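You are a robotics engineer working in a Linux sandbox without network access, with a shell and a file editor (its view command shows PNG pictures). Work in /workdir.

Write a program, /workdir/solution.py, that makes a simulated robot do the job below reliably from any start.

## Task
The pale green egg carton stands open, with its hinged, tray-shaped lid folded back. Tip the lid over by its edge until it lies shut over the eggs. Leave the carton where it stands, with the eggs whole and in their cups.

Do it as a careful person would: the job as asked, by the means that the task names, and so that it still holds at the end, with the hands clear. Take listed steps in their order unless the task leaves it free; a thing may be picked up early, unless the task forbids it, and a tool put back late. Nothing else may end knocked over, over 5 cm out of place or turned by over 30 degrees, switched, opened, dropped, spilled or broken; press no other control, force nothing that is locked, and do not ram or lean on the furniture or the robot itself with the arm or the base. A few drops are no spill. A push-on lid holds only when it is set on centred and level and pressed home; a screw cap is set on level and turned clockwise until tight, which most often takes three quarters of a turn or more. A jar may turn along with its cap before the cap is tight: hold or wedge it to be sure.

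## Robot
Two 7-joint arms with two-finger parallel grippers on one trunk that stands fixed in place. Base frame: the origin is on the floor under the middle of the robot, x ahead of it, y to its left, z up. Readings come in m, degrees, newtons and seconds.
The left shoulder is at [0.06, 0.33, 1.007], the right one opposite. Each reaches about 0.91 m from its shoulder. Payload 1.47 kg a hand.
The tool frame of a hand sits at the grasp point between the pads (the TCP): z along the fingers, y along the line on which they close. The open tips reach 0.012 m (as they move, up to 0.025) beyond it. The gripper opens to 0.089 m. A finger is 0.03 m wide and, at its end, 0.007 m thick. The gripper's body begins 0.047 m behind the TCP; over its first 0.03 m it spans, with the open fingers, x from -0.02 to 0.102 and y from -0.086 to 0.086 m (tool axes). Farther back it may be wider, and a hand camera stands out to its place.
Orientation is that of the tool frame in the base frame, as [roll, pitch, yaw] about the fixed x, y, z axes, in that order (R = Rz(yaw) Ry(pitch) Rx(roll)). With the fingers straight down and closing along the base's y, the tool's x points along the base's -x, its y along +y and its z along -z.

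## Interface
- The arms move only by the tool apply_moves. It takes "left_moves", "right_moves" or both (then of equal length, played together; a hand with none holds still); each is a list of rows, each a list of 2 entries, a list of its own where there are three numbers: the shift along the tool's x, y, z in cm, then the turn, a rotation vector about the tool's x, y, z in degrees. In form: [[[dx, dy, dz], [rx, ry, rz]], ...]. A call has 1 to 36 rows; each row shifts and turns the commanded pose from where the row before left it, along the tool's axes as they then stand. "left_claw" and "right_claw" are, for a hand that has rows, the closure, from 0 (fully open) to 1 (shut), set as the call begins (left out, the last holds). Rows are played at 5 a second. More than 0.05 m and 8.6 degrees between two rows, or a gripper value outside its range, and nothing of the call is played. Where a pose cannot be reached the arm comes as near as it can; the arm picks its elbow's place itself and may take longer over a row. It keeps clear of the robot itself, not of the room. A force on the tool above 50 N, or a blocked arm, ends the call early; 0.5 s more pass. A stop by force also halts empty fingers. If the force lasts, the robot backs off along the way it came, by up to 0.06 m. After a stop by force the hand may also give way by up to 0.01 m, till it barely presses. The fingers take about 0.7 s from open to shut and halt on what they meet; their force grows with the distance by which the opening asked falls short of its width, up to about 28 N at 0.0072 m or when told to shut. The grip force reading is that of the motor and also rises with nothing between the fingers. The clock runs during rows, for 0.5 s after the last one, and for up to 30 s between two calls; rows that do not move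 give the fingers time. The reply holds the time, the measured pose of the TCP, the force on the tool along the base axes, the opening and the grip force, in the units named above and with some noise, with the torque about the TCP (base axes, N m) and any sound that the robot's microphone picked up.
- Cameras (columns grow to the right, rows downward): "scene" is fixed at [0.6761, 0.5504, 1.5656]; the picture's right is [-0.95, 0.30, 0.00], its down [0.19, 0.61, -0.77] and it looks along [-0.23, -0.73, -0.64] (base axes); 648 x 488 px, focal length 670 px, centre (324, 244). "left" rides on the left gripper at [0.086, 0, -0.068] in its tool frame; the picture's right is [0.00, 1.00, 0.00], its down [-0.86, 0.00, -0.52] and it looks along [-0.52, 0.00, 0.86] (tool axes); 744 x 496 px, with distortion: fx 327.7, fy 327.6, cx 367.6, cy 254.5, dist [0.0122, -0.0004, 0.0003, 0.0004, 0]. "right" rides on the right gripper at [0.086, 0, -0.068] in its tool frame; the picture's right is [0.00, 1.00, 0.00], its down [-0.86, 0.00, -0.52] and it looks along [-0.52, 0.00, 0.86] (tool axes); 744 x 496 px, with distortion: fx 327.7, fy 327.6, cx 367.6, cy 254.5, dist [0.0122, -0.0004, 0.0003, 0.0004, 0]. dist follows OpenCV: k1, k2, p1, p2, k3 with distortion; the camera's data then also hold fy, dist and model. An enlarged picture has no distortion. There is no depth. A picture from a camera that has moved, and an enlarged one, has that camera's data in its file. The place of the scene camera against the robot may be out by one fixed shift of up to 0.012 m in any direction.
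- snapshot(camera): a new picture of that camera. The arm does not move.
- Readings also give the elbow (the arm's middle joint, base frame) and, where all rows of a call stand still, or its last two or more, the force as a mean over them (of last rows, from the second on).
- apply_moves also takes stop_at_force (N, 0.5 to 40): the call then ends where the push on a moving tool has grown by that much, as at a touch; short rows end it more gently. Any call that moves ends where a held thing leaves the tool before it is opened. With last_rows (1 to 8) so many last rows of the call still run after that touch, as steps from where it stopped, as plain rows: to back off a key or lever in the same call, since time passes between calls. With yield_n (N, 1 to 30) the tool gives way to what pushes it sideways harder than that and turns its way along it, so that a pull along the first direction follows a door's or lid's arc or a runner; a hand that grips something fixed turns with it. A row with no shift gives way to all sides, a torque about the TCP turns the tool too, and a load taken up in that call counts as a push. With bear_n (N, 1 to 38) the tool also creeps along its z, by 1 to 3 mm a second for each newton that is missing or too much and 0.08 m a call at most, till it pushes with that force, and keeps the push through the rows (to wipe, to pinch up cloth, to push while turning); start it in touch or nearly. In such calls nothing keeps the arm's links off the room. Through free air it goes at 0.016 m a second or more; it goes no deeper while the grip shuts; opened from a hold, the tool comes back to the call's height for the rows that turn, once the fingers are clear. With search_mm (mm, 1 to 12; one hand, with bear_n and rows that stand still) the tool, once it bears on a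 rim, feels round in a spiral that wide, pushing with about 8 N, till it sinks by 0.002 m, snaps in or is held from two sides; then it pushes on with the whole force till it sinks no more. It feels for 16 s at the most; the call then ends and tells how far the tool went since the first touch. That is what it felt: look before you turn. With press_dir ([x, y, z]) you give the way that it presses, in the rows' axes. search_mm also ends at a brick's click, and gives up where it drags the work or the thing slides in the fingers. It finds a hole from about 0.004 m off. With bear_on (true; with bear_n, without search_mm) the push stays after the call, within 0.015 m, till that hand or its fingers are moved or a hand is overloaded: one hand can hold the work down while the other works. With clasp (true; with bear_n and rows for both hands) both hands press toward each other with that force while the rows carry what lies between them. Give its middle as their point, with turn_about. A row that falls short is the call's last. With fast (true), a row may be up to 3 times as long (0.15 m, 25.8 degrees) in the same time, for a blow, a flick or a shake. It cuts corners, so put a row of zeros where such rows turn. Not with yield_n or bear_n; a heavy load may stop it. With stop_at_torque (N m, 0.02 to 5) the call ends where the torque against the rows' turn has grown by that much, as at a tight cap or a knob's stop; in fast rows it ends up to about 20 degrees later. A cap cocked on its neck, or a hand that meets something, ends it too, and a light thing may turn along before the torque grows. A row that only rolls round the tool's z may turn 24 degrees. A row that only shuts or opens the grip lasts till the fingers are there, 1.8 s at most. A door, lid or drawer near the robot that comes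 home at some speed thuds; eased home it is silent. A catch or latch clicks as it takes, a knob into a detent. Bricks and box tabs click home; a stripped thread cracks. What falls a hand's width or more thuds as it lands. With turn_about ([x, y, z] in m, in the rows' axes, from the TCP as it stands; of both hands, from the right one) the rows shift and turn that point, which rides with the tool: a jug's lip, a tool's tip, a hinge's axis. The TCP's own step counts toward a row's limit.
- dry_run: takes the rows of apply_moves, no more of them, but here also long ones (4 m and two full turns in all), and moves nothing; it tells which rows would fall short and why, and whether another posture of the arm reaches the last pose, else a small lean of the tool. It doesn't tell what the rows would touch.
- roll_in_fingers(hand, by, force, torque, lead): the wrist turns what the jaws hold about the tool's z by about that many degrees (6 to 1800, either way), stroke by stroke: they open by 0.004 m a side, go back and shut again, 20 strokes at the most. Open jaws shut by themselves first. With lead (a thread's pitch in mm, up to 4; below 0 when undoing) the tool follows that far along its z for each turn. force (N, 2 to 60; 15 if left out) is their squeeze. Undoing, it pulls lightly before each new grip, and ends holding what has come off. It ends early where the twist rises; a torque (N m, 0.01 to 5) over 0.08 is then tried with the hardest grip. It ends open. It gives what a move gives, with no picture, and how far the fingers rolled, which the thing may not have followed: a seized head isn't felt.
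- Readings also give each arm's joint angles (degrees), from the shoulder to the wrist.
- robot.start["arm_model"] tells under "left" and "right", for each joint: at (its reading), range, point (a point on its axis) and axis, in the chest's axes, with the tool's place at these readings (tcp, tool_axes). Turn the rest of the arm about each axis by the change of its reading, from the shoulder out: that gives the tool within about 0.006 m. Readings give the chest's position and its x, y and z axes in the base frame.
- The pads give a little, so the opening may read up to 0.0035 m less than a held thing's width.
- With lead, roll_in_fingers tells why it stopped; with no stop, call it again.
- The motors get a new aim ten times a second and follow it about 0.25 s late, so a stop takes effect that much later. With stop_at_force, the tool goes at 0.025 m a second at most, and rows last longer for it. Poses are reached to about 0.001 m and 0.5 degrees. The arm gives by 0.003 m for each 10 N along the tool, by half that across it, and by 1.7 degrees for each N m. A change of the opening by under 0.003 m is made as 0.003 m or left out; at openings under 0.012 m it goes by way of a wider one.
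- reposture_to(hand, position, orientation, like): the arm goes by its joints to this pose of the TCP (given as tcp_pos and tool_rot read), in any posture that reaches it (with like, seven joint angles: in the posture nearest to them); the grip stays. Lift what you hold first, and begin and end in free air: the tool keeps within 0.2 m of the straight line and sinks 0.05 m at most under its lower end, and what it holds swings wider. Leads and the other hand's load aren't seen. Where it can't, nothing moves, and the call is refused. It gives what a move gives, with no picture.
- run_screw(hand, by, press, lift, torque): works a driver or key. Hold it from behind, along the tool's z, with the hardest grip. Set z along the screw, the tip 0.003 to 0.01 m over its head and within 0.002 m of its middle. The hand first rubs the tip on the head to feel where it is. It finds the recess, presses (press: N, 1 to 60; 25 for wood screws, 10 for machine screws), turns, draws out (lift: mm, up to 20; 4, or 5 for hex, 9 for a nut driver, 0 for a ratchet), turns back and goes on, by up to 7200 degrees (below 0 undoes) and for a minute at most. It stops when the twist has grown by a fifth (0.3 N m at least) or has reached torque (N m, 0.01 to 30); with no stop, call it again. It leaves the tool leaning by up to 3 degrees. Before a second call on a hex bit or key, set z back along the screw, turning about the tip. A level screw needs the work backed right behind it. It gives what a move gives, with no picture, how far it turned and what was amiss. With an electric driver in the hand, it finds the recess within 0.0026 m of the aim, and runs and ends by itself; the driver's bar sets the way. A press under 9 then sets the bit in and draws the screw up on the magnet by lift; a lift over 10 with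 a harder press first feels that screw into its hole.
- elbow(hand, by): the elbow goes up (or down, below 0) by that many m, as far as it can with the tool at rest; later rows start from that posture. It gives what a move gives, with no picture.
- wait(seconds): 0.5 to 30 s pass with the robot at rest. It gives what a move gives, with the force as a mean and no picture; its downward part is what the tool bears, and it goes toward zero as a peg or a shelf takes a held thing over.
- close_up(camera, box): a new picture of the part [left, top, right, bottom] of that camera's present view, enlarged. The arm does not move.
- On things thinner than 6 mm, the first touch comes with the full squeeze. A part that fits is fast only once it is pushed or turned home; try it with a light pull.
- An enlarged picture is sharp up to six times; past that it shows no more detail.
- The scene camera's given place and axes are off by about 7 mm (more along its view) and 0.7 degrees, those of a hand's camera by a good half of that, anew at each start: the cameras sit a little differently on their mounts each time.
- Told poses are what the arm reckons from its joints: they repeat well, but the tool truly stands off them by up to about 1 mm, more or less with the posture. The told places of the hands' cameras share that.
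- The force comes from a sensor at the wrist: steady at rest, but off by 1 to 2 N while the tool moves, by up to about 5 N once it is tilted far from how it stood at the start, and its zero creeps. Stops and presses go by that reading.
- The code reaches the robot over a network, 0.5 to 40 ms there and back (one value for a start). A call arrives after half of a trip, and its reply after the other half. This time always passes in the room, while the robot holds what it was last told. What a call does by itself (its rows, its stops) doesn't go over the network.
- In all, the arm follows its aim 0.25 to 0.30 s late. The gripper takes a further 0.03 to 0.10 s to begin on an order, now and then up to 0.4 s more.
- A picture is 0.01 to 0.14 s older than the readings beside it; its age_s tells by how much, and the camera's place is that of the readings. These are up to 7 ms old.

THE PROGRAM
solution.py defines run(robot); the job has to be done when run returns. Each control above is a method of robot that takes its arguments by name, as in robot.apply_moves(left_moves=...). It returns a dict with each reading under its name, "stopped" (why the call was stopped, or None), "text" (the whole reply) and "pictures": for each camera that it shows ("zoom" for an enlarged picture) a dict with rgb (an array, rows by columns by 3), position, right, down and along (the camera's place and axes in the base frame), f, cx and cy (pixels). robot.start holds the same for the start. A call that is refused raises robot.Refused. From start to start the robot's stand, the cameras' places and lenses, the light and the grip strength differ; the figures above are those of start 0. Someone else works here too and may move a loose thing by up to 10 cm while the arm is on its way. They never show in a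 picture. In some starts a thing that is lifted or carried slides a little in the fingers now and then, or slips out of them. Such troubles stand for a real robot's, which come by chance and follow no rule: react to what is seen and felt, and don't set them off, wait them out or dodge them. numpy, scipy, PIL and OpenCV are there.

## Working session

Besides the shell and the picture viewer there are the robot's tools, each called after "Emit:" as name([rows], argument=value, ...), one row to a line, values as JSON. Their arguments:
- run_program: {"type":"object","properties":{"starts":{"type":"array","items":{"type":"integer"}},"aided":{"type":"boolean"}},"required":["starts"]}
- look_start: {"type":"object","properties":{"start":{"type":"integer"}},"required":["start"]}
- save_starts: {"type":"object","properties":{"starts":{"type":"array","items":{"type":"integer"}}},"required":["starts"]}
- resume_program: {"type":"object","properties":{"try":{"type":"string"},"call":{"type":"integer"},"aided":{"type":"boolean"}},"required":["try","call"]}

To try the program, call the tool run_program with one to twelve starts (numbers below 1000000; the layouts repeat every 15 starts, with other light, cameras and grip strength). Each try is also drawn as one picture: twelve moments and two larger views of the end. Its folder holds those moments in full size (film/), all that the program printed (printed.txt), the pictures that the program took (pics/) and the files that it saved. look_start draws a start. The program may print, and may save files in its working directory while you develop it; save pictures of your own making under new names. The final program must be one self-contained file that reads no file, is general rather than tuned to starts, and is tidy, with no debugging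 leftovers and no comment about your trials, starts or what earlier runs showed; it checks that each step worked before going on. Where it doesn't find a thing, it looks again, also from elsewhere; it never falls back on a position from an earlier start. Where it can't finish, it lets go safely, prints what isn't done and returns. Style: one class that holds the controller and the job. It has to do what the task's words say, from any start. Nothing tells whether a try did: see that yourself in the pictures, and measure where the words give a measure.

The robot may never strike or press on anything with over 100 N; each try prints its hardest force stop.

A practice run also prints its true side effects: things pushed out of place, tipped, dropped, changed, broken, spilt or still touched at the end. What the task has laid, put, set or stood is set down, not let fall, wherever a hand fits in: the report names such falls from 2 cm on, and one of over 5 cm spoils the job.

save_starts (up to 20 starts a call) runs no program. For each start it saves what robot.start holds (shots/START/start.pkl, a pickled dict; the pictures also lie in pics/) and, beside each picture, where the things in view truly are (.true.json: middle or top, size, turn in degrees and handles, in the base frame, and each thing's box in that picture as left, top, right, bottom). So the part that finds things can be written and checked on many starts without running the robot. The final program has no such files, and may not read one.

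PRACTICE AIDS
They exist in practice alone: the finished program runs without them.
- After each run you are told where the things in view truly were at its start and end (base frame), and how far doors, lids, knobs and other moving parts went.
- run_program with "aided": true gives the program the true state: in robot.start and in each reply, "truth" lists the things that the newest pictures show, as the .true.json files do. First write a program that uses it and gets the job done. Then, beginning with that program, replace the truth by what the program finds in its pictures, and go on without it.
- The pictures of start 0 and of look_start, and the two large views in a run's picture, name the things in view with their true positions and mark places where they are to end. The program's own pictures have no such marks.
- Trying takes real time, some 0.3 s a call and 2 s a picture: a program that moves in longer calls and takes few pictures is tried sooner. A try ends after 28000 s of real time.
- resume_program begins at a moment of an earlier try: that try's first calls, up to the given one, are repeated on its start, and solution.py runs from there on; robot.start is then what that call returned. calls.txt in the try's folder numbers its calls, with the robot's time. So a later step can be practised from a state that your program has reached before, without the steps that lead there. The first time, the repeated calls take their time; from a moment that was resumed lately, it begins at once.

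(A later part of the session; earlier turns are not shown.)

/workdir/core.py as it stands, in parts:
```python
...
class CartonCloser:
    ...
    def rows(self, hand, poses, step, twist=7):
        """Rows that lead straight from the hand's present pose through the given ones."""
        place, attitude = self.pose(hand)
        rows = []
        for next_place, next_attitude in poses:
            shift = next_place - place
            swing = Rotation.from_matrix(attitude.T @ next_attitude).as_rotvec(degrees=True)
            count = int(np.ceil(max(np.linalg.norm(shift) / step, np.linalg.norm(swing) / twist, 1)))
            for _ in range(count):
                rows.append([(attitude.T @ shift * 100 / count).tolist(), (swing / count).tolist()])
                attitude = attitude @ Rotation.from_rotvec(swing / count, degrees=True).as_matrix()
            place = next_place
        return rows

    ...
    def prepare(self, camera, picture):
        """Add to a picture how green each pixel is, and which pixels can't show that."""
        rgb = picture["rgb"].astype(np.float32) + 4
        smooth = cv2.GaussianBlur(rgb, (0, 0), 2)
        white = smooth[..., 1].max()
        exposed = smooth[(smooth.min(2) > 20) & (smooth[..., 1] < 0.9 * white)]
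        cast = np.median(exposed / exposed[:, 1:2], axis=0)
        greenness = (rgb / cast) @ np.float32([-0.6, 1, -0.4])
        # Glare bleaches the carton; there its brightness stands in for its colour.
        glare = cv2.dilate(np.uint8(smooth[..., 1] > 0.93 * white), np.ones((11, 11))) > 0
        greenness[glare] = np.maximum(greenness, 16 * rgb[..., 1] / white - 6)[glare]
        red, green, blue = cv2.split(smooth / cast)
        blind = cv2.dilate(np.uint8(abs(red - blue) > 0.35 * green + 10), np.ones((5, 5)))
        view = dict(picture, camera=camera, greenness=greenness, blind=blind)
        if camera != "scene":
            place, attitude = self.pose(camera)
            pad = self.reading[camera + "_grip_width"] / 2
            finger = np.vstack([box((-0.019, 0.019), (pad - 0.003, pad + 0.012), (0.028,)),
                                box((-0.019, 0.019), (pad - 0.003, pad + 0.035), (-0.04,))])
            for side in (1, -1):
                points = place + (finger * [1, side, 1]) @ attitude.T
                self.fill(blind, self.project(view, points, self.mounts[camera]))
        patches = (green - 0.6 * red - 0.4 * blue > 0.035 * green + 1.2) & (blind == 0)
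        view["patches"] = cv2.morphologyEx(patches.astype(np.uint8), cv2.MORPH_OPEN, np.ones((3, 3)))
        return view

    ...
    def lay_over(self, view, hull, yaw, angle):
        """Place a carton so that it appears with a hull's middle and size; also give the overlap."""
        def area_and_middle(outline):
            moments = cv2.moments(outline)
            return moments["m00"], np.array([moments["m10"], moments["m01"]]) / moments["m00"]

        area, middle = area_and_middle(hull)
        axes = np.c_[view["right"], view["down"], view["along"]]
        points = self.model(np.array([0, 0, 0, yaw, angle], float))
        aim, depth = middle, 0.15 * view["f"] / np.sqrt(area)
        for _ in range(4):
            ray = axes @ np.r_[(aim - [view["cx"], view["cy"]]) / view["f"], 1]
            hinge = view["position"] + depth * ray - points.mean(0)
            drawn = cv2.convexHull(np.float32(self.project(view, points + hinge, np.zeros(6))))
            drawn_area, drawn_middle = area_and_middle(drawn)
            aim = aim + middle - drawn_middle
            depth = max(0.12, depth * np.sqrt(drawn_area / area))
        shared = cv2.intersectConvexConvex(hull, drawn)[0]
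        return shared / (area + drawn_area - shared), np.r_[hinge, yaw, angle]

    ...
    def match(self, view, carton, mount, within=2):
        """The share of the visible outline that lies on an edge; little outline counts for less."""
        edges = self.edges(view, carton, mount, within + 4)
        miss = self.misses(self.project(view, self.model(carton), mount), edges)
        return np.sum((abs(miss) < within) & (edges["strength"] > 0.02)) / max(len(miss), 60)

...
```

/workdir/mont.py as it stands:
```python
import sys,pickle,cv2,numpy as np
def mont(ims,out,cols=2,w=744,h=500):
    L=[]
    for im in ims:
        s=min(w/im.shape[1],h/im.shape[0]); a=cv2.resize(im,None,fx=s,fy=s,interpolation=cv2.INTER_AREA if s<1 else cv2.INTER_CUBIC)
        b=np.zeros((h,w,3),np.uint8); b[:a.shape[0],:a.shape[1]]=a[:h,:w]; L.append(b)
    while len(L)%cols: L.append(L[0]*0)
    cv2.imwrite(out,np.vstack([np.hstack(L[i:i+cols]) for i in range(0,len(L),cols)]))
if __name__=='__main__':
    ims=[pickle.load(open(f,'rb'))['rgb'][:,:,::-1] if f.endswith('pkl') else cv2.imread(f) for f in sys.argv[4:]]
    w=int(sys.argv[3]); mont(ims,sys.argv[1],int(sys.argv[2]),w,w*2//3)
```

Emit:
run_program(starts=[119,3,9], aided=true)

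```text
start 119: the program ran to its end; ended at 66 s after 43 calls; force stops 0; side effects: none; picture: runs/017_start119/film.png
truly, at the start (base frame, m): egg carton lid middle [0.509, 0.0, 0.951], turned to 150.0 degrees (shut 0.0, open 150.0); egg middle [0.595, 0.05, 0.944], turned -120.0 degrees; egg middle [0.645, -0.051, 0.944], turned 90.0 degrees; egg carton middle [0.62, 0.0, 0.927], turned 90.0 degrees; egg middle [0.645, 0.05, 0.944], turned -170.0 degrees; egg middle [0.645, 0.0, 0.944], turned 140.0 degrees
truly, at the end (base frame, m): egg carton lid middle [0.62, 0.0, 0.969], turned to -0.0 degrees (shut 0.0, open 150.0)
truly, parts that move: egg carton lid turns from 0 (shut) to 150 (open) degrees: 150 at the start, -0 to 150 on the way, -0 at the end; range oven dial turns from 0 (shut) to 260 (open) degrees: 0 at the start, 0 to 0 on the way, 0 at the end; range front right knob turns from 0 (shut) to 160 (open) degrees: 0 at the start, 0 to 0 on the way, 0 at the end; top drawer slides from 0 (shut) to 630 (open) mm: 0 at the start, 0 to 0 on the way, 0 at the end; toaster browning dial turns from 0 (shut) to 250 (open) degrees: 100 at the start, 100 to 100 on the way, 100 at the end; toaster cancel button slides from 0 (shut) to 2 (open) mm: -0 at the start, -0 to -0 on the way, -0 at the end; toaster lever slides from 0 (shut) to 76 (open) mm: -0 at the start, -0 to -0 on the way, -0 at the end; second drawer slides from 0 (shut) to 630 (open) mm: 0 at the start, 0 to 0 on the way, 0 at the end
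SCENARIO blind 9
xxxxxxxxxs1.00 l0.62 r0.60 l1.00 l1.00 l1.00 l1.00 survey [-0.4, -0.8, -0.5] yaw -0.2 lid 149.8 (true 150.0) mount [ 0.  -1.1 -2.9  0.3 -0.2 -0.1]
 [150 True m1.00 d0.3 lid 149.8/150.0] [120 True m0.99 d0.1 lid 120.7/121.1] [55 True m0.95 d0.4 lid 56.3/56.4]l1.00 l0.86 survey [-0.5, -1.2, -0.5] yaw -0.2 lid 0.5 (true -0.0) mount [ 0.3 -1.3 -3.1  0.3 -0.2 -0.1]
Done: the lid lies shut (measured 0.5 degrees).
clicked True pitch 15 t 66.0

start 3: the program ran to its end; ended at 19 s after 20 calls; force stops 0; side effects: none; picture: runs/017_start3/film.png
truly, at the start (base frame, m): egg carton lid middle [0.559, 0.05, 0.951], turned to 150.0 degrees (shut 0.0, open 150.0); egg middle [0.695, -0.001, 0.944], turned 90.0 degrees; egg middle [0.645, 0.1, 0.944], turned -120.0 degrees; egg carton middle [0.67, 0.05, 0.927], turned 90.0 degrees; egg middle [0.695, 0.05, 0.944], turned 140.0 degrees
truly, at the end (base frame, m): egg carton lid middle [0.559, 0.05, 0.951], turned to 150.0 degrees (shut 0.0, open 150.0); range oven dial middle [0.522, 0.535, 0.853], turned to 0.0 degrees (shut 0.0, open 260.0)
truly, parts that move: egg carton lid turns from 0 (shut) to 150 (open) degrees: 150 at the start, 150 to 150 on the way, 150 at the end; range oven dial turns from 0 (shut) to 260 (open) degrees: 0 at the start, 0 to 0 on the way, 0 at the end
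SCENARIO blind 99
xxxxxxxxxxxxNot done: the lid was not seen shut, as the carton is not in sight.
clicked False pitch 15 t 19.1

start 9: the program ran to its end; ended at 66 s after 39 calls; force stops 0; side effects: none; picture: runs/017_start9/film.png
truly, at the start (base frame, m): egg carton lid middle [0.559, 0.05, 0.951], turned to 150.0 degrees (shut 0.0, open 150.0); egg middle [0.645, 0.1, 0.944], turned -120.0 degrees
truly, at the end (base frame, m): egg carton lid middle [0.67, 0.05, 0.969], turned to -0.0 degrees (shut 0.0, open 150.0)
truly, parts that move: egg carton lid turns from 0 (shut) to 150 (open) degrees: 150 at the start, -0 to 150 on the way, -0 at the end; top drawer slides from 0 (shut) to 630 (open) mm: 0 at the start, 0 to 0 on the way, 0 at the end; toaster browning dial turns from 0 (shut) to 250 (open) degrees: 100 at the start, 100 to 100 on the way, 100 at the end; toaster cancel button slides from 0 (shut) to 2 (open) mm: -0 at the start, -0 to -0 on the way, -0 at the end; toaster lever slides from 0 (shut) to 76 (open) mm: -0 at the start, -0 to -0 on the way, -0 at the end; second drawer slides from 0 (shut) to 630 (open) mm: 0 at the start, 0 to 0 on the way, 0 at the end
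SCENARIO again 0
s1.00 l0.87 r0.91 l0.99 l1.00 l1.00 l1.00 survey [0.2, 0.1, -1.0] yaw -0.2 lid 149.7 (true 150.0) mount [ 1.2 -1.  -0.8  0.1 -0.   0.2]
 [150 True m0.97 d0.8 lid 149.7/150.0] [120 True m0.96 d1.3 lid 117.9/117.3] [55 True m0.73 d0.5 lid 55.9/55.5]l1.00 l0.85 survey [-1.4, -0.6, -1.7] yaw -0.2 lid 0.4 (true -0.0) mount [ 2.3 -1.9  0.   0.   0.   0.3]
 [4 True m0.73 d3.8 lid 3.5/-0.0] move short left stopped in row 7 (left hand): the force on the tool changed by as much as was asked; the commanded pose now lies on the row's line, as far along as the tool got [-0.6  0.   5.4]
l1.00 l0.86 survey [-0.9, 0.1, -0.9] yaw -0.2 lid 0.4 (true -0.0) mount [ 1.7 -1.4 -0.4 -0.   0.   0.3]
Done: the lid lies shut (measured 0.4 degrees).
clicked False pitch 25 t 66.4
```

```bash
cd /workdir && for n in 255 303 368 474; do sed -n ${n}p core.py; done; python3 - <<'EOF'
s=open('core.py').read()
def rep(a,b):
    global s
    assert s.count(a)==1,(s.count(a),a); s=s.replace(a,b)
rep("""            count = int(np.ceil(max(np.linalg.norm(shift) / step, np.linalg.norm(swing) / twist, 1)))
""","""            count = int(max(np.linalg.norm(shift) / step, np.linalg.norm(swing) / twist)) + 1
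""")
rep("""        patches = (green - 0.6 * red - 0.4 * blue > 0.035 * green + 1.2) & (blind == 0)
        view["patches"] = cv2.morphologyEx(patches.astype(np.uint8), cv2.MORPH_OPEN, np.ones((3, 3)))
""","""        patches = np.uint8((green - 0.6 * red - 0.4 * blue > 0.035 * green + 1.2) & (blind == 0))
        view["patches"] = cv2.morphologyEx(patches, cv2.MORPH_OPEN, np.ones((3, 3)))
""")
rep("Place a carton so that it appears with a hull's middle and size; also give the overlap.","Place a carton to appear with a hull's middle and size; give the overlap and it.")
rep("Place a carton to appear with a hull's middle and size; give the overlap and it.","The overlap with a hull, and the carton, once placed to have its middle and size.")
rep("The share of the visible outline that lies on an edge; little outline counts for less.","The share of the visible outline that lies on edges; a short outline counts less.")
open('core.py','w').write(s)
EOF
cp core.py solution.py; awk 'length>100{print FNR": "length}' solution.py; python3 -c "import solution"; grep -n -i -E "truth|pickle|open\(|trial|start [0-9]" solution.py; md5sum solution.py
```

```text
            count = int(np.ceil(max(np.linalg.norm(shift) / step, np.linalg.norm(swing) / twist, 1)))
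        view["patches"] = cv2.morphologyEx(patches.astype(np.uint8), cv2.MORPH_OPEN, np.ones((3, 3)))
        """Place a carton so that it appears with a hull's middle and size; also give the overlap."""
        return ((first + (second - first) * edges["share"] - edges["edge"]) * edges["normal"]).sum(1)
474: 101
d3048248fa4a41fdd5e0856670cbbe2d  solution.py
```

Emit:
run_program(starts=[1000,1001,1002,1003,1004,1005,1006,1007,1008,1009,1010,1011])

```text
start 1000: the program ran to its end; ended at 48 s after 28 calls; force stops 0; side effects: none; picture: runs/018_start1000/film.png
truly, at the start (base frame, m): egg carton lid middle [0.509, 0.05, 0.951], turned to 150.0 degrees (shut 0.0, open 150.0); egg middle [0.595, 0.1, 0.944], turned -120.0 degrees; egg middle [0.645, -0.001, 0.944], turned 90.0 degrees; egg middle [0.645, 0.1, 0.944], turned -170.0 degrees; egg carton middle [0.62, 0.05, 0.927], turned 90.0 degrees; egg middle [0.645, 0.05, 0.944], turned 140.0 degrees; bacon bit middle [0.733, -0.135, 0.947], turned 10.0 degrees
truly, at the end (base frame, m): egg carton lid middle [0.621, 0.05, 0.969], turned to -0.0 degrees (shut 0.0, open 150.0)
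truly, parts that move: egg carton lid turns from 0 (shut) to 150 (open) degrees: 150 at the start, -0 to 150 on the way, -0 at the end; top drawer slides from 0 (shut) to 630 (open) mm: 0 at the start, 0 to 0 on the way, 0 at the end; toaster browning dial turns from 0 (shut) to 250 (open) degrees: 100 at the start, 100 to 100 on the way, 100 at the end; toaster cancel button slides from 0 (shut) to 2 (open) mm: -0 at the start, -0 to -0 on the way, -0 at the end; toaster lever slides from 0 (shut) to 76 (open) mm: -0 at the start, -0 to -0 on the way, -0 at the end; second drawer slides from 0 (shut) to 630 (open) mm: 0 at the start, 0 to 0 on the way, 0 at the end
Done: the lid lies shut (measured 0.6 degrees).

start 1001: the program ran to its end; ended at 49 s after 28 calls; force stops 0; side effects: none; picture: runs/018_start1001/film.png
truly, at the start (base frame, m): egg carton lid middle [0.509, 0.0, 0.951], turned to 150.0 degrees (shut 0.0, open 150.0); egg middle [0.595, 0.05, 0.944], turned -120.0 degrees; egg middle [0.645, 0.05, 0.944], turned -170.0 degrees; egg carton middle [0.62, 0.0, 0.927], turned 90.0 degrees; egg middle [0.645, 0.0, 0.944], turned 140.0 degrees; egg middle [0.645, -0.051, 0.944], turned 90.0 degrees
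truly, at the end (base frame, m): egg carton lid middle [0.621, 0.0, 0.969], turned to -0.0 degrees (shut 0.0, open 150.0)
truly, parts that move: egg carton lid turns from 0 (shut) to 150 (open) degrees: 150 at the start, -0 to 150 on the way, -0 at the end; top drawer slides from 0 (shut) to 630 (open) mm: 0 at the start, 0 to 0 on the way, 0 at the end; toaster browning dial turns from 0 (shut) to 250 (open) degrees: 100 at the start, 100 to 100 on the way, 100 at the end; toaster cancel button slides from 0 (shut) to 2 (open) mm: -0 at the start, -0 to -0 on the way, -0 at the end; toaster lever slides from 0 (shut) to 76 (open) mm: -0 at the start, -0 to -0 on the way, -0 at the end
Done: the lid lies shut (measured 0.5 degrees).

start 1002: the program ran to its end; ended at 48 s after 28 calls; force stops 0; side effects: none; picture: runs/018_start1002/film.png
truly, at the start (base frame, m): egg carton lid middle [0.509, 0.05, 0.951], turned to 150.0 degrees (shut 0.0, open 150.0); egg middle [0.595, 0.1, 0.944], turned -120.0 degrees; egg middle [0.645, 0.1, 0.944], turned -170.0 degrees; egg carton middle [0.62, 0.05, 0.927], turned 90.0 degrees; egg middle [0.645, 0.05, 0.944], turned 140.0 degrees
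truly, at the end (base frame, m): egg carton lid middle [0.621, 0.05, 0.969], turned to -0.0 degrees (shut 0.0, open 150.0)
truly, parts that move: egg carton lid turns from 0 (shut) to 150 (open) degrees: 150 at the start, -0 to 150 on the way, -0 at the end; top drawer slides from 0 (shut) to 630 (open) mm: 0 at the start, 0 to 0 on the way, 0 at the end; toaster browning dial turns from 0 (shut) to 250 (open) degrees: 100 at the start, 100 to 100 on the way, 100 at the end; toaster cancel button slides from 0 (shut) to 2 (open) mm: -0 at the start, -0 to -0 on the way, -0 at the end; toaster lever slides from 0 (shut) to 76 (open) mm: -0 at the start, -0 to -0 on the way, -0 at the end; second drawer slides from 0 (shut) to 630 (open) mm: 0 at the start, 0 to 0 on the way, 0 at the end
Done: the lid lies shut (measured 0.6 degrees).

start 1003: the program ran to its end; ended at 48 s after 28 calls; force stops 0; side effects: none; picture: runs/018_start1003/film.png
truly, at the start (base frame, m): egg carton lid middle [0.509, 0.0, 0.951], turned to 150.0 degrees (shut 0.0, open 150.0); egg middle [0.595, 0.051, 0.944], turned -120.0 degrees; egg middle [0.645, 0.051, 0.944], turned -170.0 degrees; egg carton middle [0.62, 0.0, 0.927], turned 90.0 degrees; egg middle [0.645, 0.0, 0.944], turned 140.0 degrees; egg middle [0.645, -0.051, 0.944], turned 90.0 degrees
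truly, at the end (base frame, m): egg carton lid middle [0.621, 0.0, 0.969], turned to -0.0 degrees (shut 0.0, open 150.0)
truly, parts that move: egg carton lid turns from 0 (shut) to 150 (open) degrees: 150 at the start, -0 to 150 on the way, -0 at the end; top drawer slides from 0 (shut) to 630 (open) mm: 0 at the start, 0 to 0 on the way, 0 at the end; toaster browning dial turns from 0 (shut) to 250 (open) degrees: 100 at the start, 100 to 100 on the way, 100 at the end; toaster cancel button slides from 0 (shut) to 2 (open) mm: -0 at the start, -0 to -0 on the way, -0 at the end; toaster lever slides from 0 (shut) to 76 (open) mm: -0 at the start, -0 to -0 on the way, -0 at the end; second drawer slides from 0 (shut) to 630 (open) mm: 0 at the start, 0 to 0 on the way, 0 at the end
Done: the lid lies shut (measured -0.0 degrees).

start 1004: the program ran to its end; ended at 48 s after 28 calls; force stops 0; side effects: none; picture: runs/018_start1004/film.png
truly, at the start (base frame, m): egg carton lid middle [0.509, 0.0, 0.951], turned to 150.0 degrees (shut 0.0, open 150.0); egg middle [0.595, 0.05, 0.944], turned -120.0 degrees; egg middle [0.645, 0.05, 0.944], turned -170.0 degrees; egg carton middle [0.62, 0.0, 0.927], turned 90.0 degrees; egg middle [0.645, 0.0, 0.944], turned 140.0 degrees
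truly, at the end (base frame, m): egg carton lid middle [0.621, 0.0, 0.969], turned to -0.0 degrees (shut 0.0, open 150.0)
truly, parts that move: egg carton lid turns from 0 (shut) to 150 (open) degrees: 150 at the start, -0 to 150 on the way, -0 at the end; top drawer slides from 0 (shut) to 630 (open) mm: 0 at the start, 0 to 0 on the way, 0 at the end; toaster browning dial turns from 0 (shut) to 250 (open) degrees: 100 at the start, 100 to 100 on the way, 100 at the end; toaster cancel button slides from 0 (shut) to 2 (open) mm: -0 at the start, -0 to -0 on the way, -0 at the end; toaster lever slides from 0 (shut) to 76 (open) mm: -0 at the start, -0 to -0 on the way, -0 at the end; second drawer slides from 0 (shut) to 630 (open) mm: 0 at the start, 0 to 0 on the way, 0 at the end
Done: the lid lies shut (measured 0.5 degrees).

start 1005: the program ran to its end; ended at 49 s after 28 calls; force stops 0; side effects: none; picture: runs/018_start1005/film.png
truly, at the start (base frame, m): egg carton lid middle [0.559, 0.05, 0.951], turned to 150.0 degrees (shut 0.0, open 150.0); egg middle [0.645, 0.101, 0.944], turned -120.0 degrees
truly, at the end (base frame, m): egg carton lid middle [0.67, 0.05, 0.969], turned to -0.0 degrees (shut 0.0, open 150.0)
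truly, parts that move: egg carton lid turns from 0 (shut) to 150 (open) degrees: 150 at the start, -0 to 150 on the way, -0 at the end; top drawer slides from 0 (shut) to 630 (open) mm: 0 at the start, 0 to 0 on the way, 0 at the end; toaster browning dial turns from 0 (shut) to 250 (open) degrees: 100 at the start, 100 to 100 on the way, 100 at the end; toaster cancel button slides from 0 (shut) to 2 (open) mm: -0 at the start, -0 to -0 on the way, -0 at the end; toaster lever slides from 0 (shut) to 76 (open) mm: -0 at the start, -0 to -0 on the way, -0 at the end; second drawer slides from 0 (shut) to 630 (open) mm: 0 at the start, 0 to 0 on the way, 0 at the end
Done: the lid lies shut (measured 0.5 degrees).

start 1006: the program ran to its end; ended at 47 s after 28 calls; force stops 0; side effects: none; picture: runs/018_start1006/film.png
truly, at the start (base frame, m): egg carton lid middle [0.509, 0.05, 0.951], turned to 150.0 degrees (shut 0.0, open 150.0); egg middle [0.595, 0.1, 0.944], turned -120.0 degrees
truly, at the end (base frame, m): egg carton lid middle [0.621, 0.05, 0.969], turned to -0.0 degrees (shut 0.0, open 150.0)
truly, parts that move: egg carton lid turns from 0 (shut) to 150 (open) degrees: 150 at the start, -0 to 150 on the way, -0 at the end; top drawer slides from 0 (shut) to 630 (open) mm: 0 at the start, 0 to 0 on the way, 0 at the end; toaster browning dial turns from 0 (shut) to 250 (open) degrees: 100 at the start, 100 to 100 on the way, 100 at the end; toaster cancel button slides from 0 (shut) to 2 (open) mm: -0 at the start, -0 to -0 on the way, -0 at the end; toaster lever slides from 0 (shut) to 76 (open) mm: -0 at the start, -0 to -0 on the way, -0 at the end; second drawer slides from 0 (shut) to 630 (open) mm: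 0 at the start, 0 to 0 on the way, 0 at the end
Done: the lid lies shut (measured 0.1 degrees).

start 1007: the program ran to its end; ended at 48 s after 28 calls; force stops 0; side effects: none; picture: runs/018_start1007/film.png
truly, at the start (base frame, m): egg carton lid middle [0.509, 0.0, 0.951], turned to 150.0 degrees (shut 0.0, open 150.0); egg middle [0.595, 0.05, 0.944], turned -120.0 degrees; egg middle [0.645, -0.051, 0.944], turned 90.0 degrees; egg carton middle [0.62, 0.0, 0.927], turned 90.0 degrees; egg middle [0.645, 0.0, 0.944], turned 140.0 degrees; egg middle [0.645, 0.05, 0.944], turned -170.0 degrees
truly, at the end (base frame, m): egg carton lid middle [0.62, 0.0, 0.969], turned to -0.0 degrees (shut 0.0, open 150.0)
truly, parts that move: egg carton lid turns from 0 (shut) to 150 (open) degrees: 150 at the start, -0 to 150 on the way, -0 at the end; top drawer slides from 0 (shut) to 630 (open) mm: 0 at the start, 0 to 0 on the way, 0 at the end; toaster browning dial turns from 0 (shut) to 250 (open) degrees: 100 at the start, 100 to 100 on the way, 100 at the end; toaster cancel button slides from 0 (shut) to 2 (open) mm: -0 at the start, -0 to -0 on the way, -0 at the end; toaster lever slides from 0 (shut) to 76 (open) mm: -0 at the start, -0 to -0 on the way, -0 at the end; second drawer slides from 0 (shut) to 630 (open) mm: 0 at the start, 0 to 0 on the way, 0 at the end
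Done: the lid lies shut (measured 0.4 degrees).

start 1008: the program ran to its end; ended at 49 s after 28 calls; force stops 0; side effects: none; picture: runs/018_start1008/film.png
truly, at the start (base frame, m): egg carton lid middle [0.559, 0.05, 0.951], turned to 150.0 degrees (shut 0.0, open 150.0); egg middle [0.645, 0.1, 0.944], turned -120.0 degrees; egg middle [0.695, 0.1, 0.944], turned -170.0 degrees; egg carton middle [0.67, 0.05, 0.927], turned 90.0 degrees; egg middle [0.695, 0.05, 0.944], turned 140.0 degrees
truly, at the end (base frame, m): egg carton lid middle [0.67, 0.05, 0.969], turned to -0.0 degrees (shut 0.0, open 150.0)
truly, parts that move: egg carton lid turns from 0 (shut) to 150 (open) degrees: 150 at the start, -0 to 150 on the way, -0 at the end; top drawer slides from 0 (shut) to 630 (open) mm: 0 at the start, 0 to 0 on the way, 0 at the end; toaster browning dial turns from 0 (shut) to 250 (open) degrees: 100 at the start, 100 to 100 on the way, 100 at the end; toaster cancel button slides from 0 (shut) to 2 (open) mm: -0 at the start, -0 to -0 on the way, -0 at the end; toaster lever slides from 0 (shut) to 76 (open) mm: -0 at the start, -0 to -0 on the way, -0 at the end
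Done: the lid lies shut (measured 0.8 degrees).

start 1009: the program ran to its end; ended at 48 s after 28 calls; force stops 0; side effects: none; picture: runs/018_start1009/film.png
truly, at the start (base frame, m): egg carton lid middle [0.509, 0.05, 0.951], turned to 150.0 degrees (shut 0.0, open 150.0); egg middle [0.595, 0.1, 0.944], turned -120.0 degrees; egg middle [0.645, 0.1, 0.944], turned -170.0 degrees; egg carton middle [0.62, 0.05, 0.927], turned 90.0 degrees; egg middle [0.645, 0.05, 0.944], turned 140.0 degrees
truly, at the end (base frame, m): egg carton lid middle [0.621, 0.05, 0.969], turned to -0.0 degrees (shut 0.0, open 150.0)
truly, parts that move: egg carton lid turns from 0 (shut) to 150 (open) degrees: 150 at the start, -0 to 150 on the way, -0 at the end; top drawer slides from 0 (shut) to 630 (open) mm: 0 at the start, 0 to 0 on the way, 0 at the end; toaster browning dial turns from 0 (shut) to 250 (open) degrees: 100 at the start, 100 to 100 on the way, 100 at the end; toaster cancel button slides from 0 (shut) to 2 (open) mm: -0 at the start, -0 to -0 on the way, -0 at the end; toaster lever slides from 0 (shut) to 76 (open) mm: -0 at the start, -0 to -0 on the way, -0 at the end; second drawer slides from 0 (shut) to 630 (open) mm: 0 at the start, 0 to 0 on the way, 0 at the end
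Done: the lid lies shut (measured 0.3 degrees).

start 1010: the program ran to its end; ended at 49 s after 28 calls; force stops 0; side effects: none; picture: runs/018_start1010/film.png
truly, at the start (base frame, m): egg carton lid middle [0.509, 0.0, 0.951], turned to 150.0 degrees (shut 0.0, open 150.0); egg middle [0.595, 0.051, 0.944], turned -120.0 degrees; egg middle [0.645, 0.051, 0.944], turned -170.0 degrees; egg carton middle [0.62, 0.0, 0.927], turned 90.0 degrees; egg middle [0.645, 0.0, 0.944], turned 140.0 degrees; egg middle [0.645, -0.051, 0.944], turned 90.0 degrees
truly, at the end (base frame, m): egg carton lid middle [0.62, 0.0, 0.969], turned to -0.0 degrees (shut 0.0, open 150.0)
truly, parts that move: egg carton lid turns from 0 (shut) to 150 (open) degrees: 150 at the start, -0 to 150 on the way, -0 at the end; top drawer slides from 0 (shut) to 630 (open) mm: 0 at the start, 0 to 0 on the way, 0 at the end; toaster browning dial turns from 0 (shut) to 250 (open) degrees: 100 at the start, 100 to 100 on the way, 100 at the end; toaster cancel button slides from 0 (shut) to 2 (open) mm: -0 at the start, -0 to -0 on the way, -0 at the end
Done: the lid lies shut (measured 0.1 degrees).

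start 1011: the program ran to its end; ended at 48 s after 28 calls; force stops 0; side effects: none; picture: runs/018_start1011/film.png
truly, at the start (base frame, m): egg carton lid middle [0.559, 0.05, 0.951], turned to 150.0 degrees (shut 0.0, open 150.0); egg middle [0.645, 0.1, 0.944], turned -120.0 degrees
truly, at the end (base frame, m): egg carton lid middle [0.671, 0.05, 0.969], turned to -0.0 degrees (shut 0.0, open 150.0)
truly, parts that move: egg carton lid turns from 0 (shut) to 150 (open) degrees: 150 at the start, -0 to 150 on the way, -0 at the end; top drawer slides from 0 (shut) to 630 (open) mm: 0 at the start, 0 to 0 on the way, 0 at the end; toaster browning dial turns from 0 (shut) to 250 (open) degrees: 100 at the start, 100 to 100 on the way, 100 at the end; toaster cancel button slides from 0 (shut) to 2 (open) mm: -0 at the start, -0 to -0 on the way, -0 at the end; toaster lever slides from 0 (shut) to 76 (open) mm: -0 at the start, -0 to -0 on the way, -0 at the end; second drawer slides from 0 (shut) to 630 (open) mm: 0 at the start, 0 to 0 on the way, 0 at the end
Done: the lid lies shut (measured 0.2 degrees).
```

```bash
cd /workdir && python3 - <<'EOF'
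import cv2,glob
from mont import mont
mont([cv2.imread(f)[600:1000,50:590] for f in sorted(glob.glob('runs/018_*/film.png'))],'view/s.jpg',4,420,312)
EOF
```

```text
(no output)
```

View /workdir/view/s.jpg

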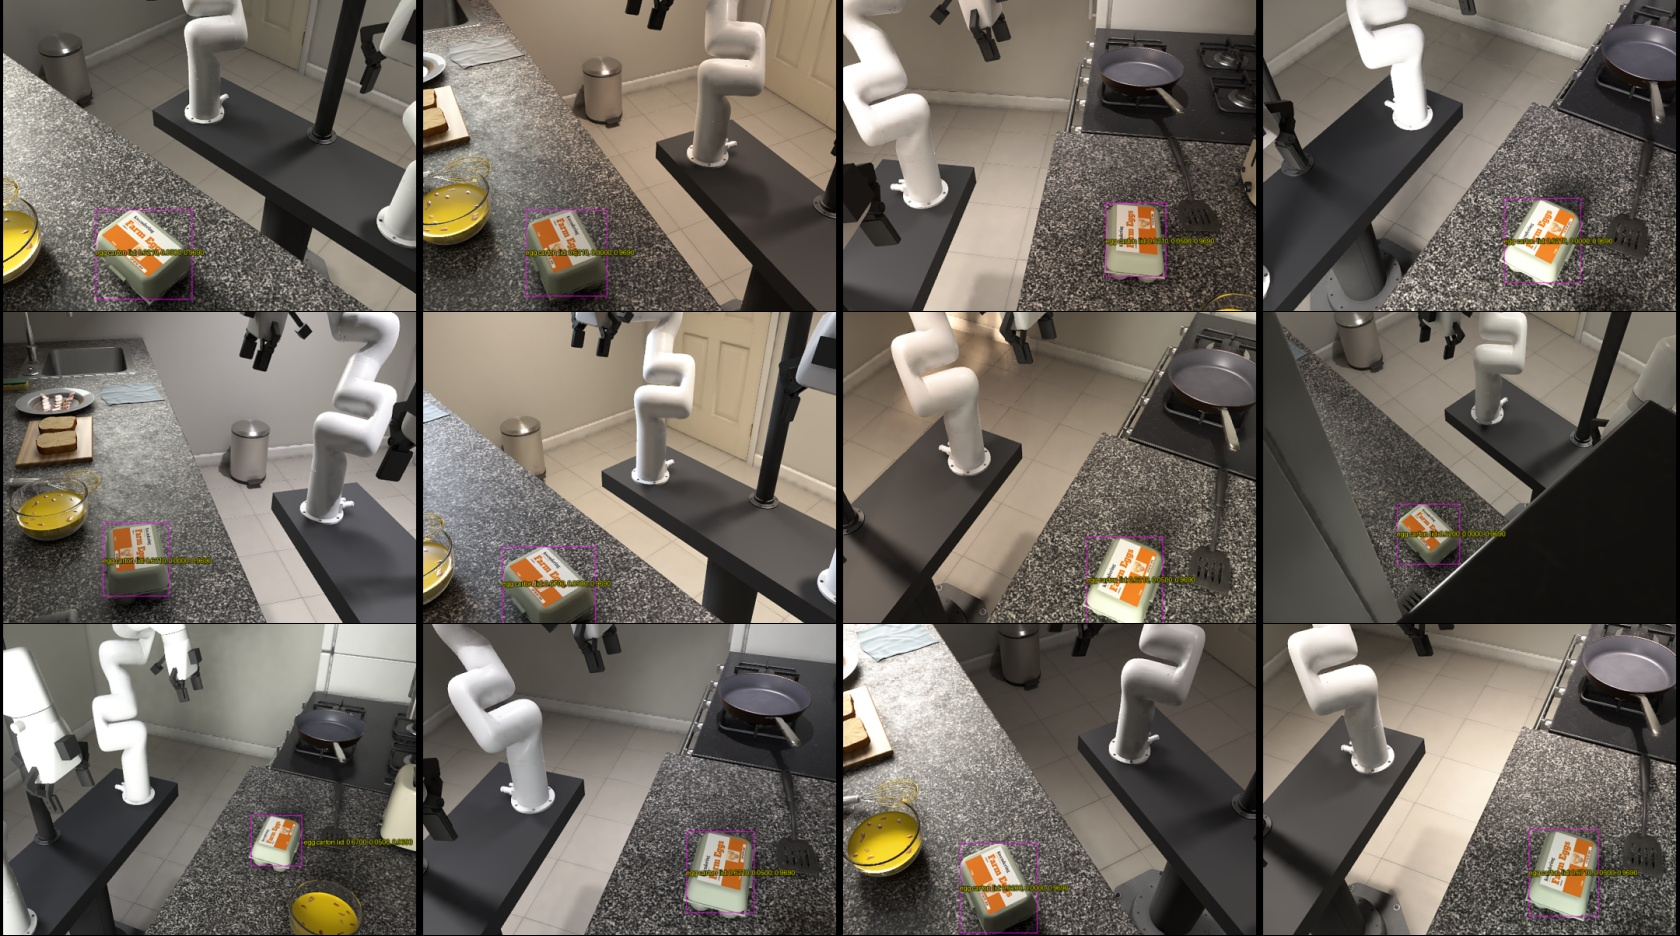

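Emit:
run_program(starts=[2713,15842,48270,73301,120457,233339,351968,468215,590034,677786,804122,999331])

```text
start 2713: the program ran to its end; ended at 47 s after 28 calls; force stops 0; side effects: none; picture: runs/019_start2713/film.png
truly, at the start (base frame, m): egg carton lid middle [0.509, 0.0, 0.951], turned to 150.0 degrees (shut 0.0, open 150.0); egg middle [0.645, -0.051, 0.944], turned 90.0 degrees; egg middle [0.595, 0.05, 0.944], turned -120.0 degrees; egg carton middle [0.62, 0.0, 0.927], turned 90.0 degrees; egg middle [0.645, 0.0, 0.944], turned 140.0 degrees; egg middle [0.645, 0.05, 0.944], turned -170.0 degrees
truly, at the end (base frame, m): egg carton lid middle [0.62, 0.0, 0.969], turned to -0.0 degrees (shut 0.0, open 150.0)
truly, parts that move: egg carton lid turns from 0 (shut) to 150 (open) degrees: 150 at the start, -0 to 150 on the way, -0 at the end; top drawer slides from 0 (shut) to 630 (open) mm: 0 at the start, 0 to 0 on the way, 0 at the end; toaster browning dial turns from 0 (shut) to 250 (open) degrees: 100 at the start, 100 to 100 on the way, 100 at the end; toaster cancel button slides from 0 (shut) to 2 (open) mm: -0 at the start, -0 to -0 on the way, -0 at the end; toaster lever slides from 0 (shut) to 76 (open) mm: -0 at the start, -0 to -0 on the way, -0 at the end; second drawer slides from 0 (shut) to 630 (open) mm: 0 at the start, 0 to 0 on the way, 0 at the end
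Done: the lid lies shut (measured 0.2 degrees).

start 15842: the program ran to its end; ended at 47 s after 28 calls; force stops 0; side effects: none; picture: runs/019_start15842/film.png
truly, at the start (base frame, m): egg carton lid middle [0.509, 0.0, 0.951], turned to 150.0 degrees (shut 0.0, open 150.0); egg middle [0.595, 0.05, 0.944], turned -120.0 degrees; egg middle [0.645, 0.05, 0.944], turned -170.0 degrees; egg carton middle [0.62, 0.0, 0.927], turned 90.0 degrees; egg middle [0.645, 0.0, 0.944], turned 140.0 degrees
truly, at the end (base frame, m): egg carton lid middle [0.621, 0.0, 0.969], turned to -0.0 degrees (shut 0.0, open 150.0)
truly, parts that move: egg carton lid turns from 0 (shut) to 150 (open) degrees: 150 at the start, -0 to 150 on the way, -0 at the end; top drawer slides from 0 (shut) to 630 (open) mm: 0 at the start, 0 to 0 on the way, 0 at the end; toaster browning dial turns from 0 (shut) to 250 (open) degrees: 100 at the start, 100 to 100 on the way, 100 at the end; toaster cancel button slides from 0 (shut) to 2 (open) mm: -0 at the start, -0 to -0 on the way, -0 at the end; toaster lever slides from 0 (shut) to 76 (open) mm: -0 at the start, -0 to -0 on the way, -0 at the end; second drawer slides from 0 (shut) to 630 (open) mm: 0 at the start, 0 to 0 on the way, 0 at the end
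Done: the lid lies shut (measured 0.2 degrees).

start 48270: the program ran to its end; ended at 50 s after 28 calls; force stops 0; side effects: none; picture: runs/019_start48270/film.png
truly, at the start (base frame, m): egg carton lid middle [0.559, 0.05, 0.951], turned to 150.0 degrees (shut 0.0, open 150.0); egg middle [0.645, 0.1, 0.944], turned -120.0 degrees; egg middle [0.695, 0.1, 0.944], turned -170.0 degrees; egg carton middle [0.67, 0.05, 0.927], turned 90.0 degrees; egg middle [0.695, 0.05, 0.944], turned 140.0 degrees; egg middle [0.695, -0.001, 0.944], turned 90.0 degrees
truly, at the end (base frame, m): egg carton lid middle [0.67, 0.05, 0.969], turned to -0.0 degrees (shut 0.0, open 150.0)
truly, parts that move: egg carton lid turns from 0 (shut) to 150 (open) degrees: 150 at the start, -0 to 150 on the way, -0 at the end; top drawer slides from 0 (shut) to 630 (open) mm: 0 at the start, 0 to 0 on the way, 0 at the end; toaster browning dial turns from 0 (shut) to 250 (open) degrees: 100 at the start, 100 to 100 on the way, 100 at the end; toaster cancel button slides from 0 (shut) to 2 (open) mm: -0 at the start, -0 to -0 on the way, -0 at the end; toaster lever slides from 0 (shut) to 76 (open) mm: -0 at the start, -0 to -0 on the way, -0 at the end; second drawer slides from 0 (shut) to 630 (open) mm: 0 at the start, 0 to 0 on the way, 0 at the end
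Done: the lid lies shut (measured 0.2 degrees).

start 73301: the program ran to its end; ended at 48 s after 28 calls; force stops 0; side effects: none; picture: runs/019_start73301/film.png
truly, at the start (base frame, m): egg carton lid middle [0.509, 0.0, 0.951], turned to 150.0 degrees (shut 0.0, open 150.0); egg middle [0.595, 0.05, 0.944], turned -120.0 degrees; egg middle [0.645, 0.05, 0.944], turned -170.0 degrees; egg carton middle [0.62, 0.0, 0.927], turned 90.0 degrees; egg middle [0.645, 0.0, 0.944], turned 140.0 degrees; egg middle [0.645, -0.051, 0.944], turned 90.0 degrees
truly, at the end (base frame, m): egg carton lid middle [0.621, 0.0, 0.969], turned to -0.0 degrees (shut 0.0, open 150.0)
truly, parts that move: egg carton lid turns from 0 (shut) to 150 (open) degrees: 150 at the start, -0 to 150 on the way, -0 at the end; top drawer slides from 0 (shut) to 630 (open) mm: 0 at the start, 0 to 0 on the way, 0 at the end; toaster browning dial turns from 0 (shut) to 250 (open) degrees: 100 at the start, 100 to 100 on the way, 100 at the end; toaster cancel button slides from 0 (shut) to 2 (open) mm: -0 at the start, -0 to -0 on the way, -0 at the end; toaster lever slides from 0 (shut) to 76 (open) mm: -0 at the start, -0 to -0 on the way, -0 at the end; second drawer slides from 0 (shut) to 630 (open) mm: 0 at the start, 0 to 0 on the way, 0 at the end
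Done: the lid lies shut (measured 0.5 degrees).

start 120457: the program ran to its end; ended at 48 s after 28 calls; force stops 0; side effects: none; picture: runs/019_start120457/film.png
truly, at the start (base frame, m): egg carton lid middle [0.509, 0.05, 0.951], turned to 150.0 degrees (shut 0.0, open 150.0); egg middle [0.595, 0.101, 0.944], turned -120.0 degrees
truly, at the end (base frame, m): egg carton lid middle [0.621, 0.05, 0.969], turned to -0.0 degrees (shut 0.0, open 150.0)
truly, parts that move: egg carton lid turns from 0 (shut) to 150 (open) degrees: 150 at the start, -0 to 150 on the way, -0 at the end; top drawer slides from 0 (shut) to 630 (open) mm: 0 at the start, 0 to 0 on the way, 0 at the end; toaster browning dial turns from 0 (shut) to 250 (open) degrees: 100 at the start, 100 to 100 on the way, 100 at the end; toaster cancel button slides from 0 (shut) to 2 (open) mm: -0 at the start, -0 to -0 on the way, -0 at the end; toaster lever slides from 0 (shut) to 76 (open) mm: -0 at the start, -0 to -0 on the way, -0 at the end; second drawer slides from 0 (shut) to 630 (open) mm: 0 at the start, 0 to 0 on the way, 0 at the end
Done: the lid lies shut (measured 0.1 degrees).

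start 233339: the program ran to its end; ended at 47 s after 28 calls; force stops 0; side effects: none; picture: runs/019_start233339/film.png
truly, at the start (base frame, m): egg carton lid middle [0.509, 0.0, 0.951], turned to 150.0 degrees (shut 0.0, open 150.0); egg middle [0.645, -0.051, 0.944], turned 90.0 degrees; egg middle [0.595, 0.051, 0.944], turned -120.0 degrees; egg carton middle [0.62, 0.0, 0.927], turned 90.0 degrees; egg middle [0.645, 0.0, 0.944], turned 140.0 degrees; egg middle [0.645, 0.051, 0.944], turned -170.0 degrees
truly, at the end (base frame, m): egg carton lid middle [0.621, 0.0, 0.969], turned to -0.0 degrees (shut 0.0, open 150.0)
truly, parts that move: egg carton lid turns from 0 (shut) to 150 (open) degrees: 150 at the start, -0 to 150 on the way, -0 at the end; top drawer slides from 0 (shut) to 630 (open) mm: 0 at the start, 0 to 0 on the way, 0 at the end; toaster browning dial turns from 0 (shut) to 250 (open) degrees: 100 at the start, 100 to 100 on the way, 100 at the end; toaster cancel button slides from 0 (shut) to 2 (open) mm: -0 at the start, -0 to -0 on the way, -0 at the end; toaster lever slides from 0 (shut) to 76 (open) mm: -0 at the start, -0 to -0 on the way, -0 at the end; second drawer slides from 0 (shut) to 630 (open) mm: 0 at the start, 0 to 0 on the way, 0 at the end
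Done: the lid lies shut (measured 0.4 degrees).

start 351968: the program ran to its end; ended at 49 s after 28 calls; force stops 0; side effects: none; picture: runs/019_start351968/film.png
truly, at the start (base frame, m): egg carton lid middle [0.509, 0.0, 0.951], turned to 150.0 degrees (shut 0.0, open 150.0); egg middle [0.595, 0.05, 0.944], turned -120.0 degrees; egg middle [0.645, -0.051, 0.944], turned 90.0 degrees; egg carton middle [0.62, 0.0, 0.927], turned 90.0 degrees; egg middle [0.645, 0.0, 0.944], turned 140.0 degrees; egg middle [0.645, 0.05, 0.944], turned -170.0 degrees
truly, at the end (base frame, m): egg carton lid middle [0.62, 0.0, 0.969], turned to -0.0 degrees (shut 0.0, open 150.0)
truly, parts that move: egg carton lid turns from 0 (shut) to 150 (open) degrees: 150 at the start, -0 to 150 on the way, -0 at the end; top drawer slides from 0 (shut) to 630 (open) mm: 0 at the start, 0 to 0 on the way, 0 at the end; toaster browning dial turns from 0 (shut) to 250 (open) degrees: 100 at the start, 100 to 100 on the way, 100 at the end; toaster cancel button slides from 0 (shut) to 2 (open) mm: -0 at the start, -0 to -0 on the way, -0 at the end; toaster lever slides from 0 (shut) to 76 (open) mm: -0 at the start, -0 to -0 on the way, -0 at the end
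Done: the lid lies shut (measured 0.1 degrees).

start 468215: the program ran to its end; ended at 50 s after 28 calls; force stops 0; side effects: none; picture: runs/019_start468215/film.png
truly, at the start (base frame, m): egg carton lid middle [0.509, 0.0, 0.951], turned to 150.0 degrees (shut 0.0, open 150.0)
truly, at the end (base frame, m): egg carton lid middle [0.621, 0.0, 0.969], turned to -0.0 degrees (shut 0.0, open 150.0)
truly, parts that move: egg carton lid turns from 0 (shut) to 150 (open) degrees: 150 at the start, -0 to 150 on the way, -0 at the end; top drawer slides from 0 (shut) to 630 (open) mm: 0 at the start, 0 to 0 on the way, 0 at the end; toaster browning dial turns from 0 (shut) to 250 (open) degrees: 100 at the start, 100 to 100 on the way, 100 at the end; toaster cancel button slides from 0 (shut) to 2 (open) mm: -0 at the start, -0 to -0 on the way, -0 at the end; toaster lever slides from 0 (shut) to 76 (open) mm: -0 at the start, -0 to -0 on the way, -0 at the end
Done: the lid lies shut (measured 0.2 degrees).

start 590034: the program ran to its end; ended at 48 s after 28 calls; force stops 0; side effects: none; picture: runs/019_start590034/film.png
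truly, at the start (base frame, m): egg carton lid middle [0.559, 0.05, 0.951], turned to 150.0 degrees (shut 0.0, open 150.0); egg middle [0.645, 0.101, 0.944], turned -120.0 degrees; egg middle [0.695, -0.001, 0.944], turned 90.0 degrees; egg carton middle [0.67, 0.05, 0.927], turned 90.0 degrees; egg middle [0.695, 0.05, 0.944], turned 140.0 degrees
truly, at the end (base frame, m): egg carton lid middle [0.671, 0.05, 0.969], turned to -0.0 degrees (shut 0.0, open 150.0)
truly, parts that move: egg carton lid turns from 0 (shut) to 150 (open) degrees: 150 at the start, -0 to 150 on the way, -0 at the end; top drawer slides from 0 (shut) to 630 (open) mm: 0 at the start, 0 to 0 on the way, 0 at the end; toaster browning dial turns from 0 (shut) to 250 (open) degrees: 100 at the start, 100 to 100 on the way, 100 at the end; toaster cancel button slides from 0 (shut) to 2 (open) mm: -0 at the start, -0 to -0 on the way, -0 at the end; toaster lever slides from 0 (shut) to 76 (open) mm: -0 at the start, -0 to -0 on the way, -0 at the end; second drawer slides from 0 (shut) to 630 (open) mm: 0 at the start, 0 to 0 on the way, 0 at the end
Done: the lid lies shut (measured 0.3 degrees).

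start 677786: the program ran to its end; ended at 48 s after 28 calls; force stops 0; side effects: none; picture: runs/019_start677786/film.png
truly, at the start (base frame, m): egg carton lid middle [0.509, 0.0, 0.951], turned to 150.0 degrees (shut 0.0, open 150.0); egg middle [0.595, 0.051, 0.944], turned -120.0 degrees; egg middle [0.645, 0.051, 0.944], turned -170.0 degrees; egg carton middle [0.62, 0.0, 0.927], turned 90.0 degrees; egg middle [0.645, 0.0, 0.944], turned 140.0 degrees; egg middle [0.645, -0.051, 0.944], turned 90.0 degrees
truly, at the end (base frame, m): egg carton lid middle [0.62, 0.0, 0.969], turned to -0.0 degrees (shut 0.0, open 150.0)
truly, parts that move: egg carton lid turns from 0 (shut) to 150 (open) degrees: 150 at the start, -0 to 150 on the way, -0 at the end; top drawer slides from 0 (shut) to 630 (open) mm: 0 at the start, 0 to 0 on the way, 0 at the end; toaster browning dial turns from 0 (shut) to 250 (open) degrees: 100 at the start, 100 to 100 on the way, 100 at the end; toaster cancel button slides from 0 (shut) to 2 (open) mm: -0 at the start, -0 to -0 on the way, -0 at the end; toaster lever slides from 0 (shut) to 76 (open) mm: -0 at the start, -0 to -0 on the way, -0 at the end; second drawer slides from 0 (shut) to 630 (open) mm: 0 at the start, 0 to 0 on the way, 0 at the end
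Done: the lid lies shut (measured 0.2 degrees).

start 804122: the program ran to its end; ended at 47 s after 28 calls; force stops 0; side effects: none; picture: runs/019_start804122/film.png
truly, at the start (base frame, m): egg carton lid middle [0.509, 0.0, 0.951], turned to 150.0 degrees (shut 0.0, open 150.0); egg middle [0.595, 0.051, 0.944], turned -120.0 degrees; egg middle [0.645, -0.051, 0.944], turned 90.0 degrees; egg carton middle [0.62, 0.0, 0.927], turned 90.0 degrees; egg middle [0.645, 0.0, 0.944], turned 140.0 degrees; egg middle [0.645, 0.051, 0.944], turned -170.0 degrees
truly, at the end (base frame, m): egg carton lid middle [0.621, 0.0, 0.969], turned to -0.0 degrees (shut 0.0, open 150.0)
truly, parts that move: egg carton lid turns from 0 (shut) to 150 (open) degrees: 150 at the start, -0 to 150 on the way, -0 at the end; top drawer slides from 0 (shut) to 630 (open) mm: 0 at the start, 0 to 0 on the way, 0 at the end; toaster browning dial turns from 0 (shut) to 250 (open) degrees: 100 at the start, 100 to 100 on the way, 100 at the end; toaster cancel button slides from 0 (shut) to 2 (open) mm: -0 at the start, -0 to -0 on the way, -0 at the end; toaster lever slides from 0 (shut) to 76 (open) mm: -0 at the start, -0 to -0 on the way, -0 at the end; second drawer slides from 0 (shut) to 630 (open) mm: 0 at the start, 0 to 0 on the way, 0 at the end
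Done: the lid lies shut (measured 0.6 degrees).

start 999331: the program ran to its end; ended at 48 s after 28 calls; force stops 0; side effects: none; picture: runs/019_start999331/film.png
truly, at the start (base frame, m): egg carton lid middle [0.509, 0.05, 0.951], turned to 150.0 degrees (shut 0.0, open 150.0); egg middle [0.595, 0.1, 0.944], turned -120.0 degrees; egg middle [0.645, 0.1, 0.944], turned -170.0 degrees; egg carton middle [0.62, 0.05, 0.927], turned 90.0 degrees; egg middle [0.645, 0.05, 0.944], turned 140.0 degrees
truly, at the end (base frame, m): egg carton lid middle [0.621, 0.05, 0.969], turned to -0.0 degrees (shut 0.0, open 150.0)
truly, parts that move: egg carton lid turns from 0 (shut) to 150 (open) degrees: 150 at the start, -0 to 150 on the way, -0 at the end; top drawer slides from 0 (shut) to 630 (open) mm: 0 at the start, 0 to 0 on the way, 0 at the end; toaster browning dial turns from 0 (shut) to 250 (open) degrees: 100 at the start, 100 to 100 on the way, 100 at the end; toaster cancel button slides from 0 (shut) to 2 (open) mm: -0 at the start, -0 to -0 on the way, -0 at the end; toaster lever slides from 0 (shut) to 76 (open) mm: -0 at the start, -0 to -0 on the way, -0 at the end; second drawer slides from 0 (shut) to 630 (open) mm: 0 at the start, 0 to 0 on the way, 0 at the end
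Done: the lid lies shut (measured 0.4 degrees).
```

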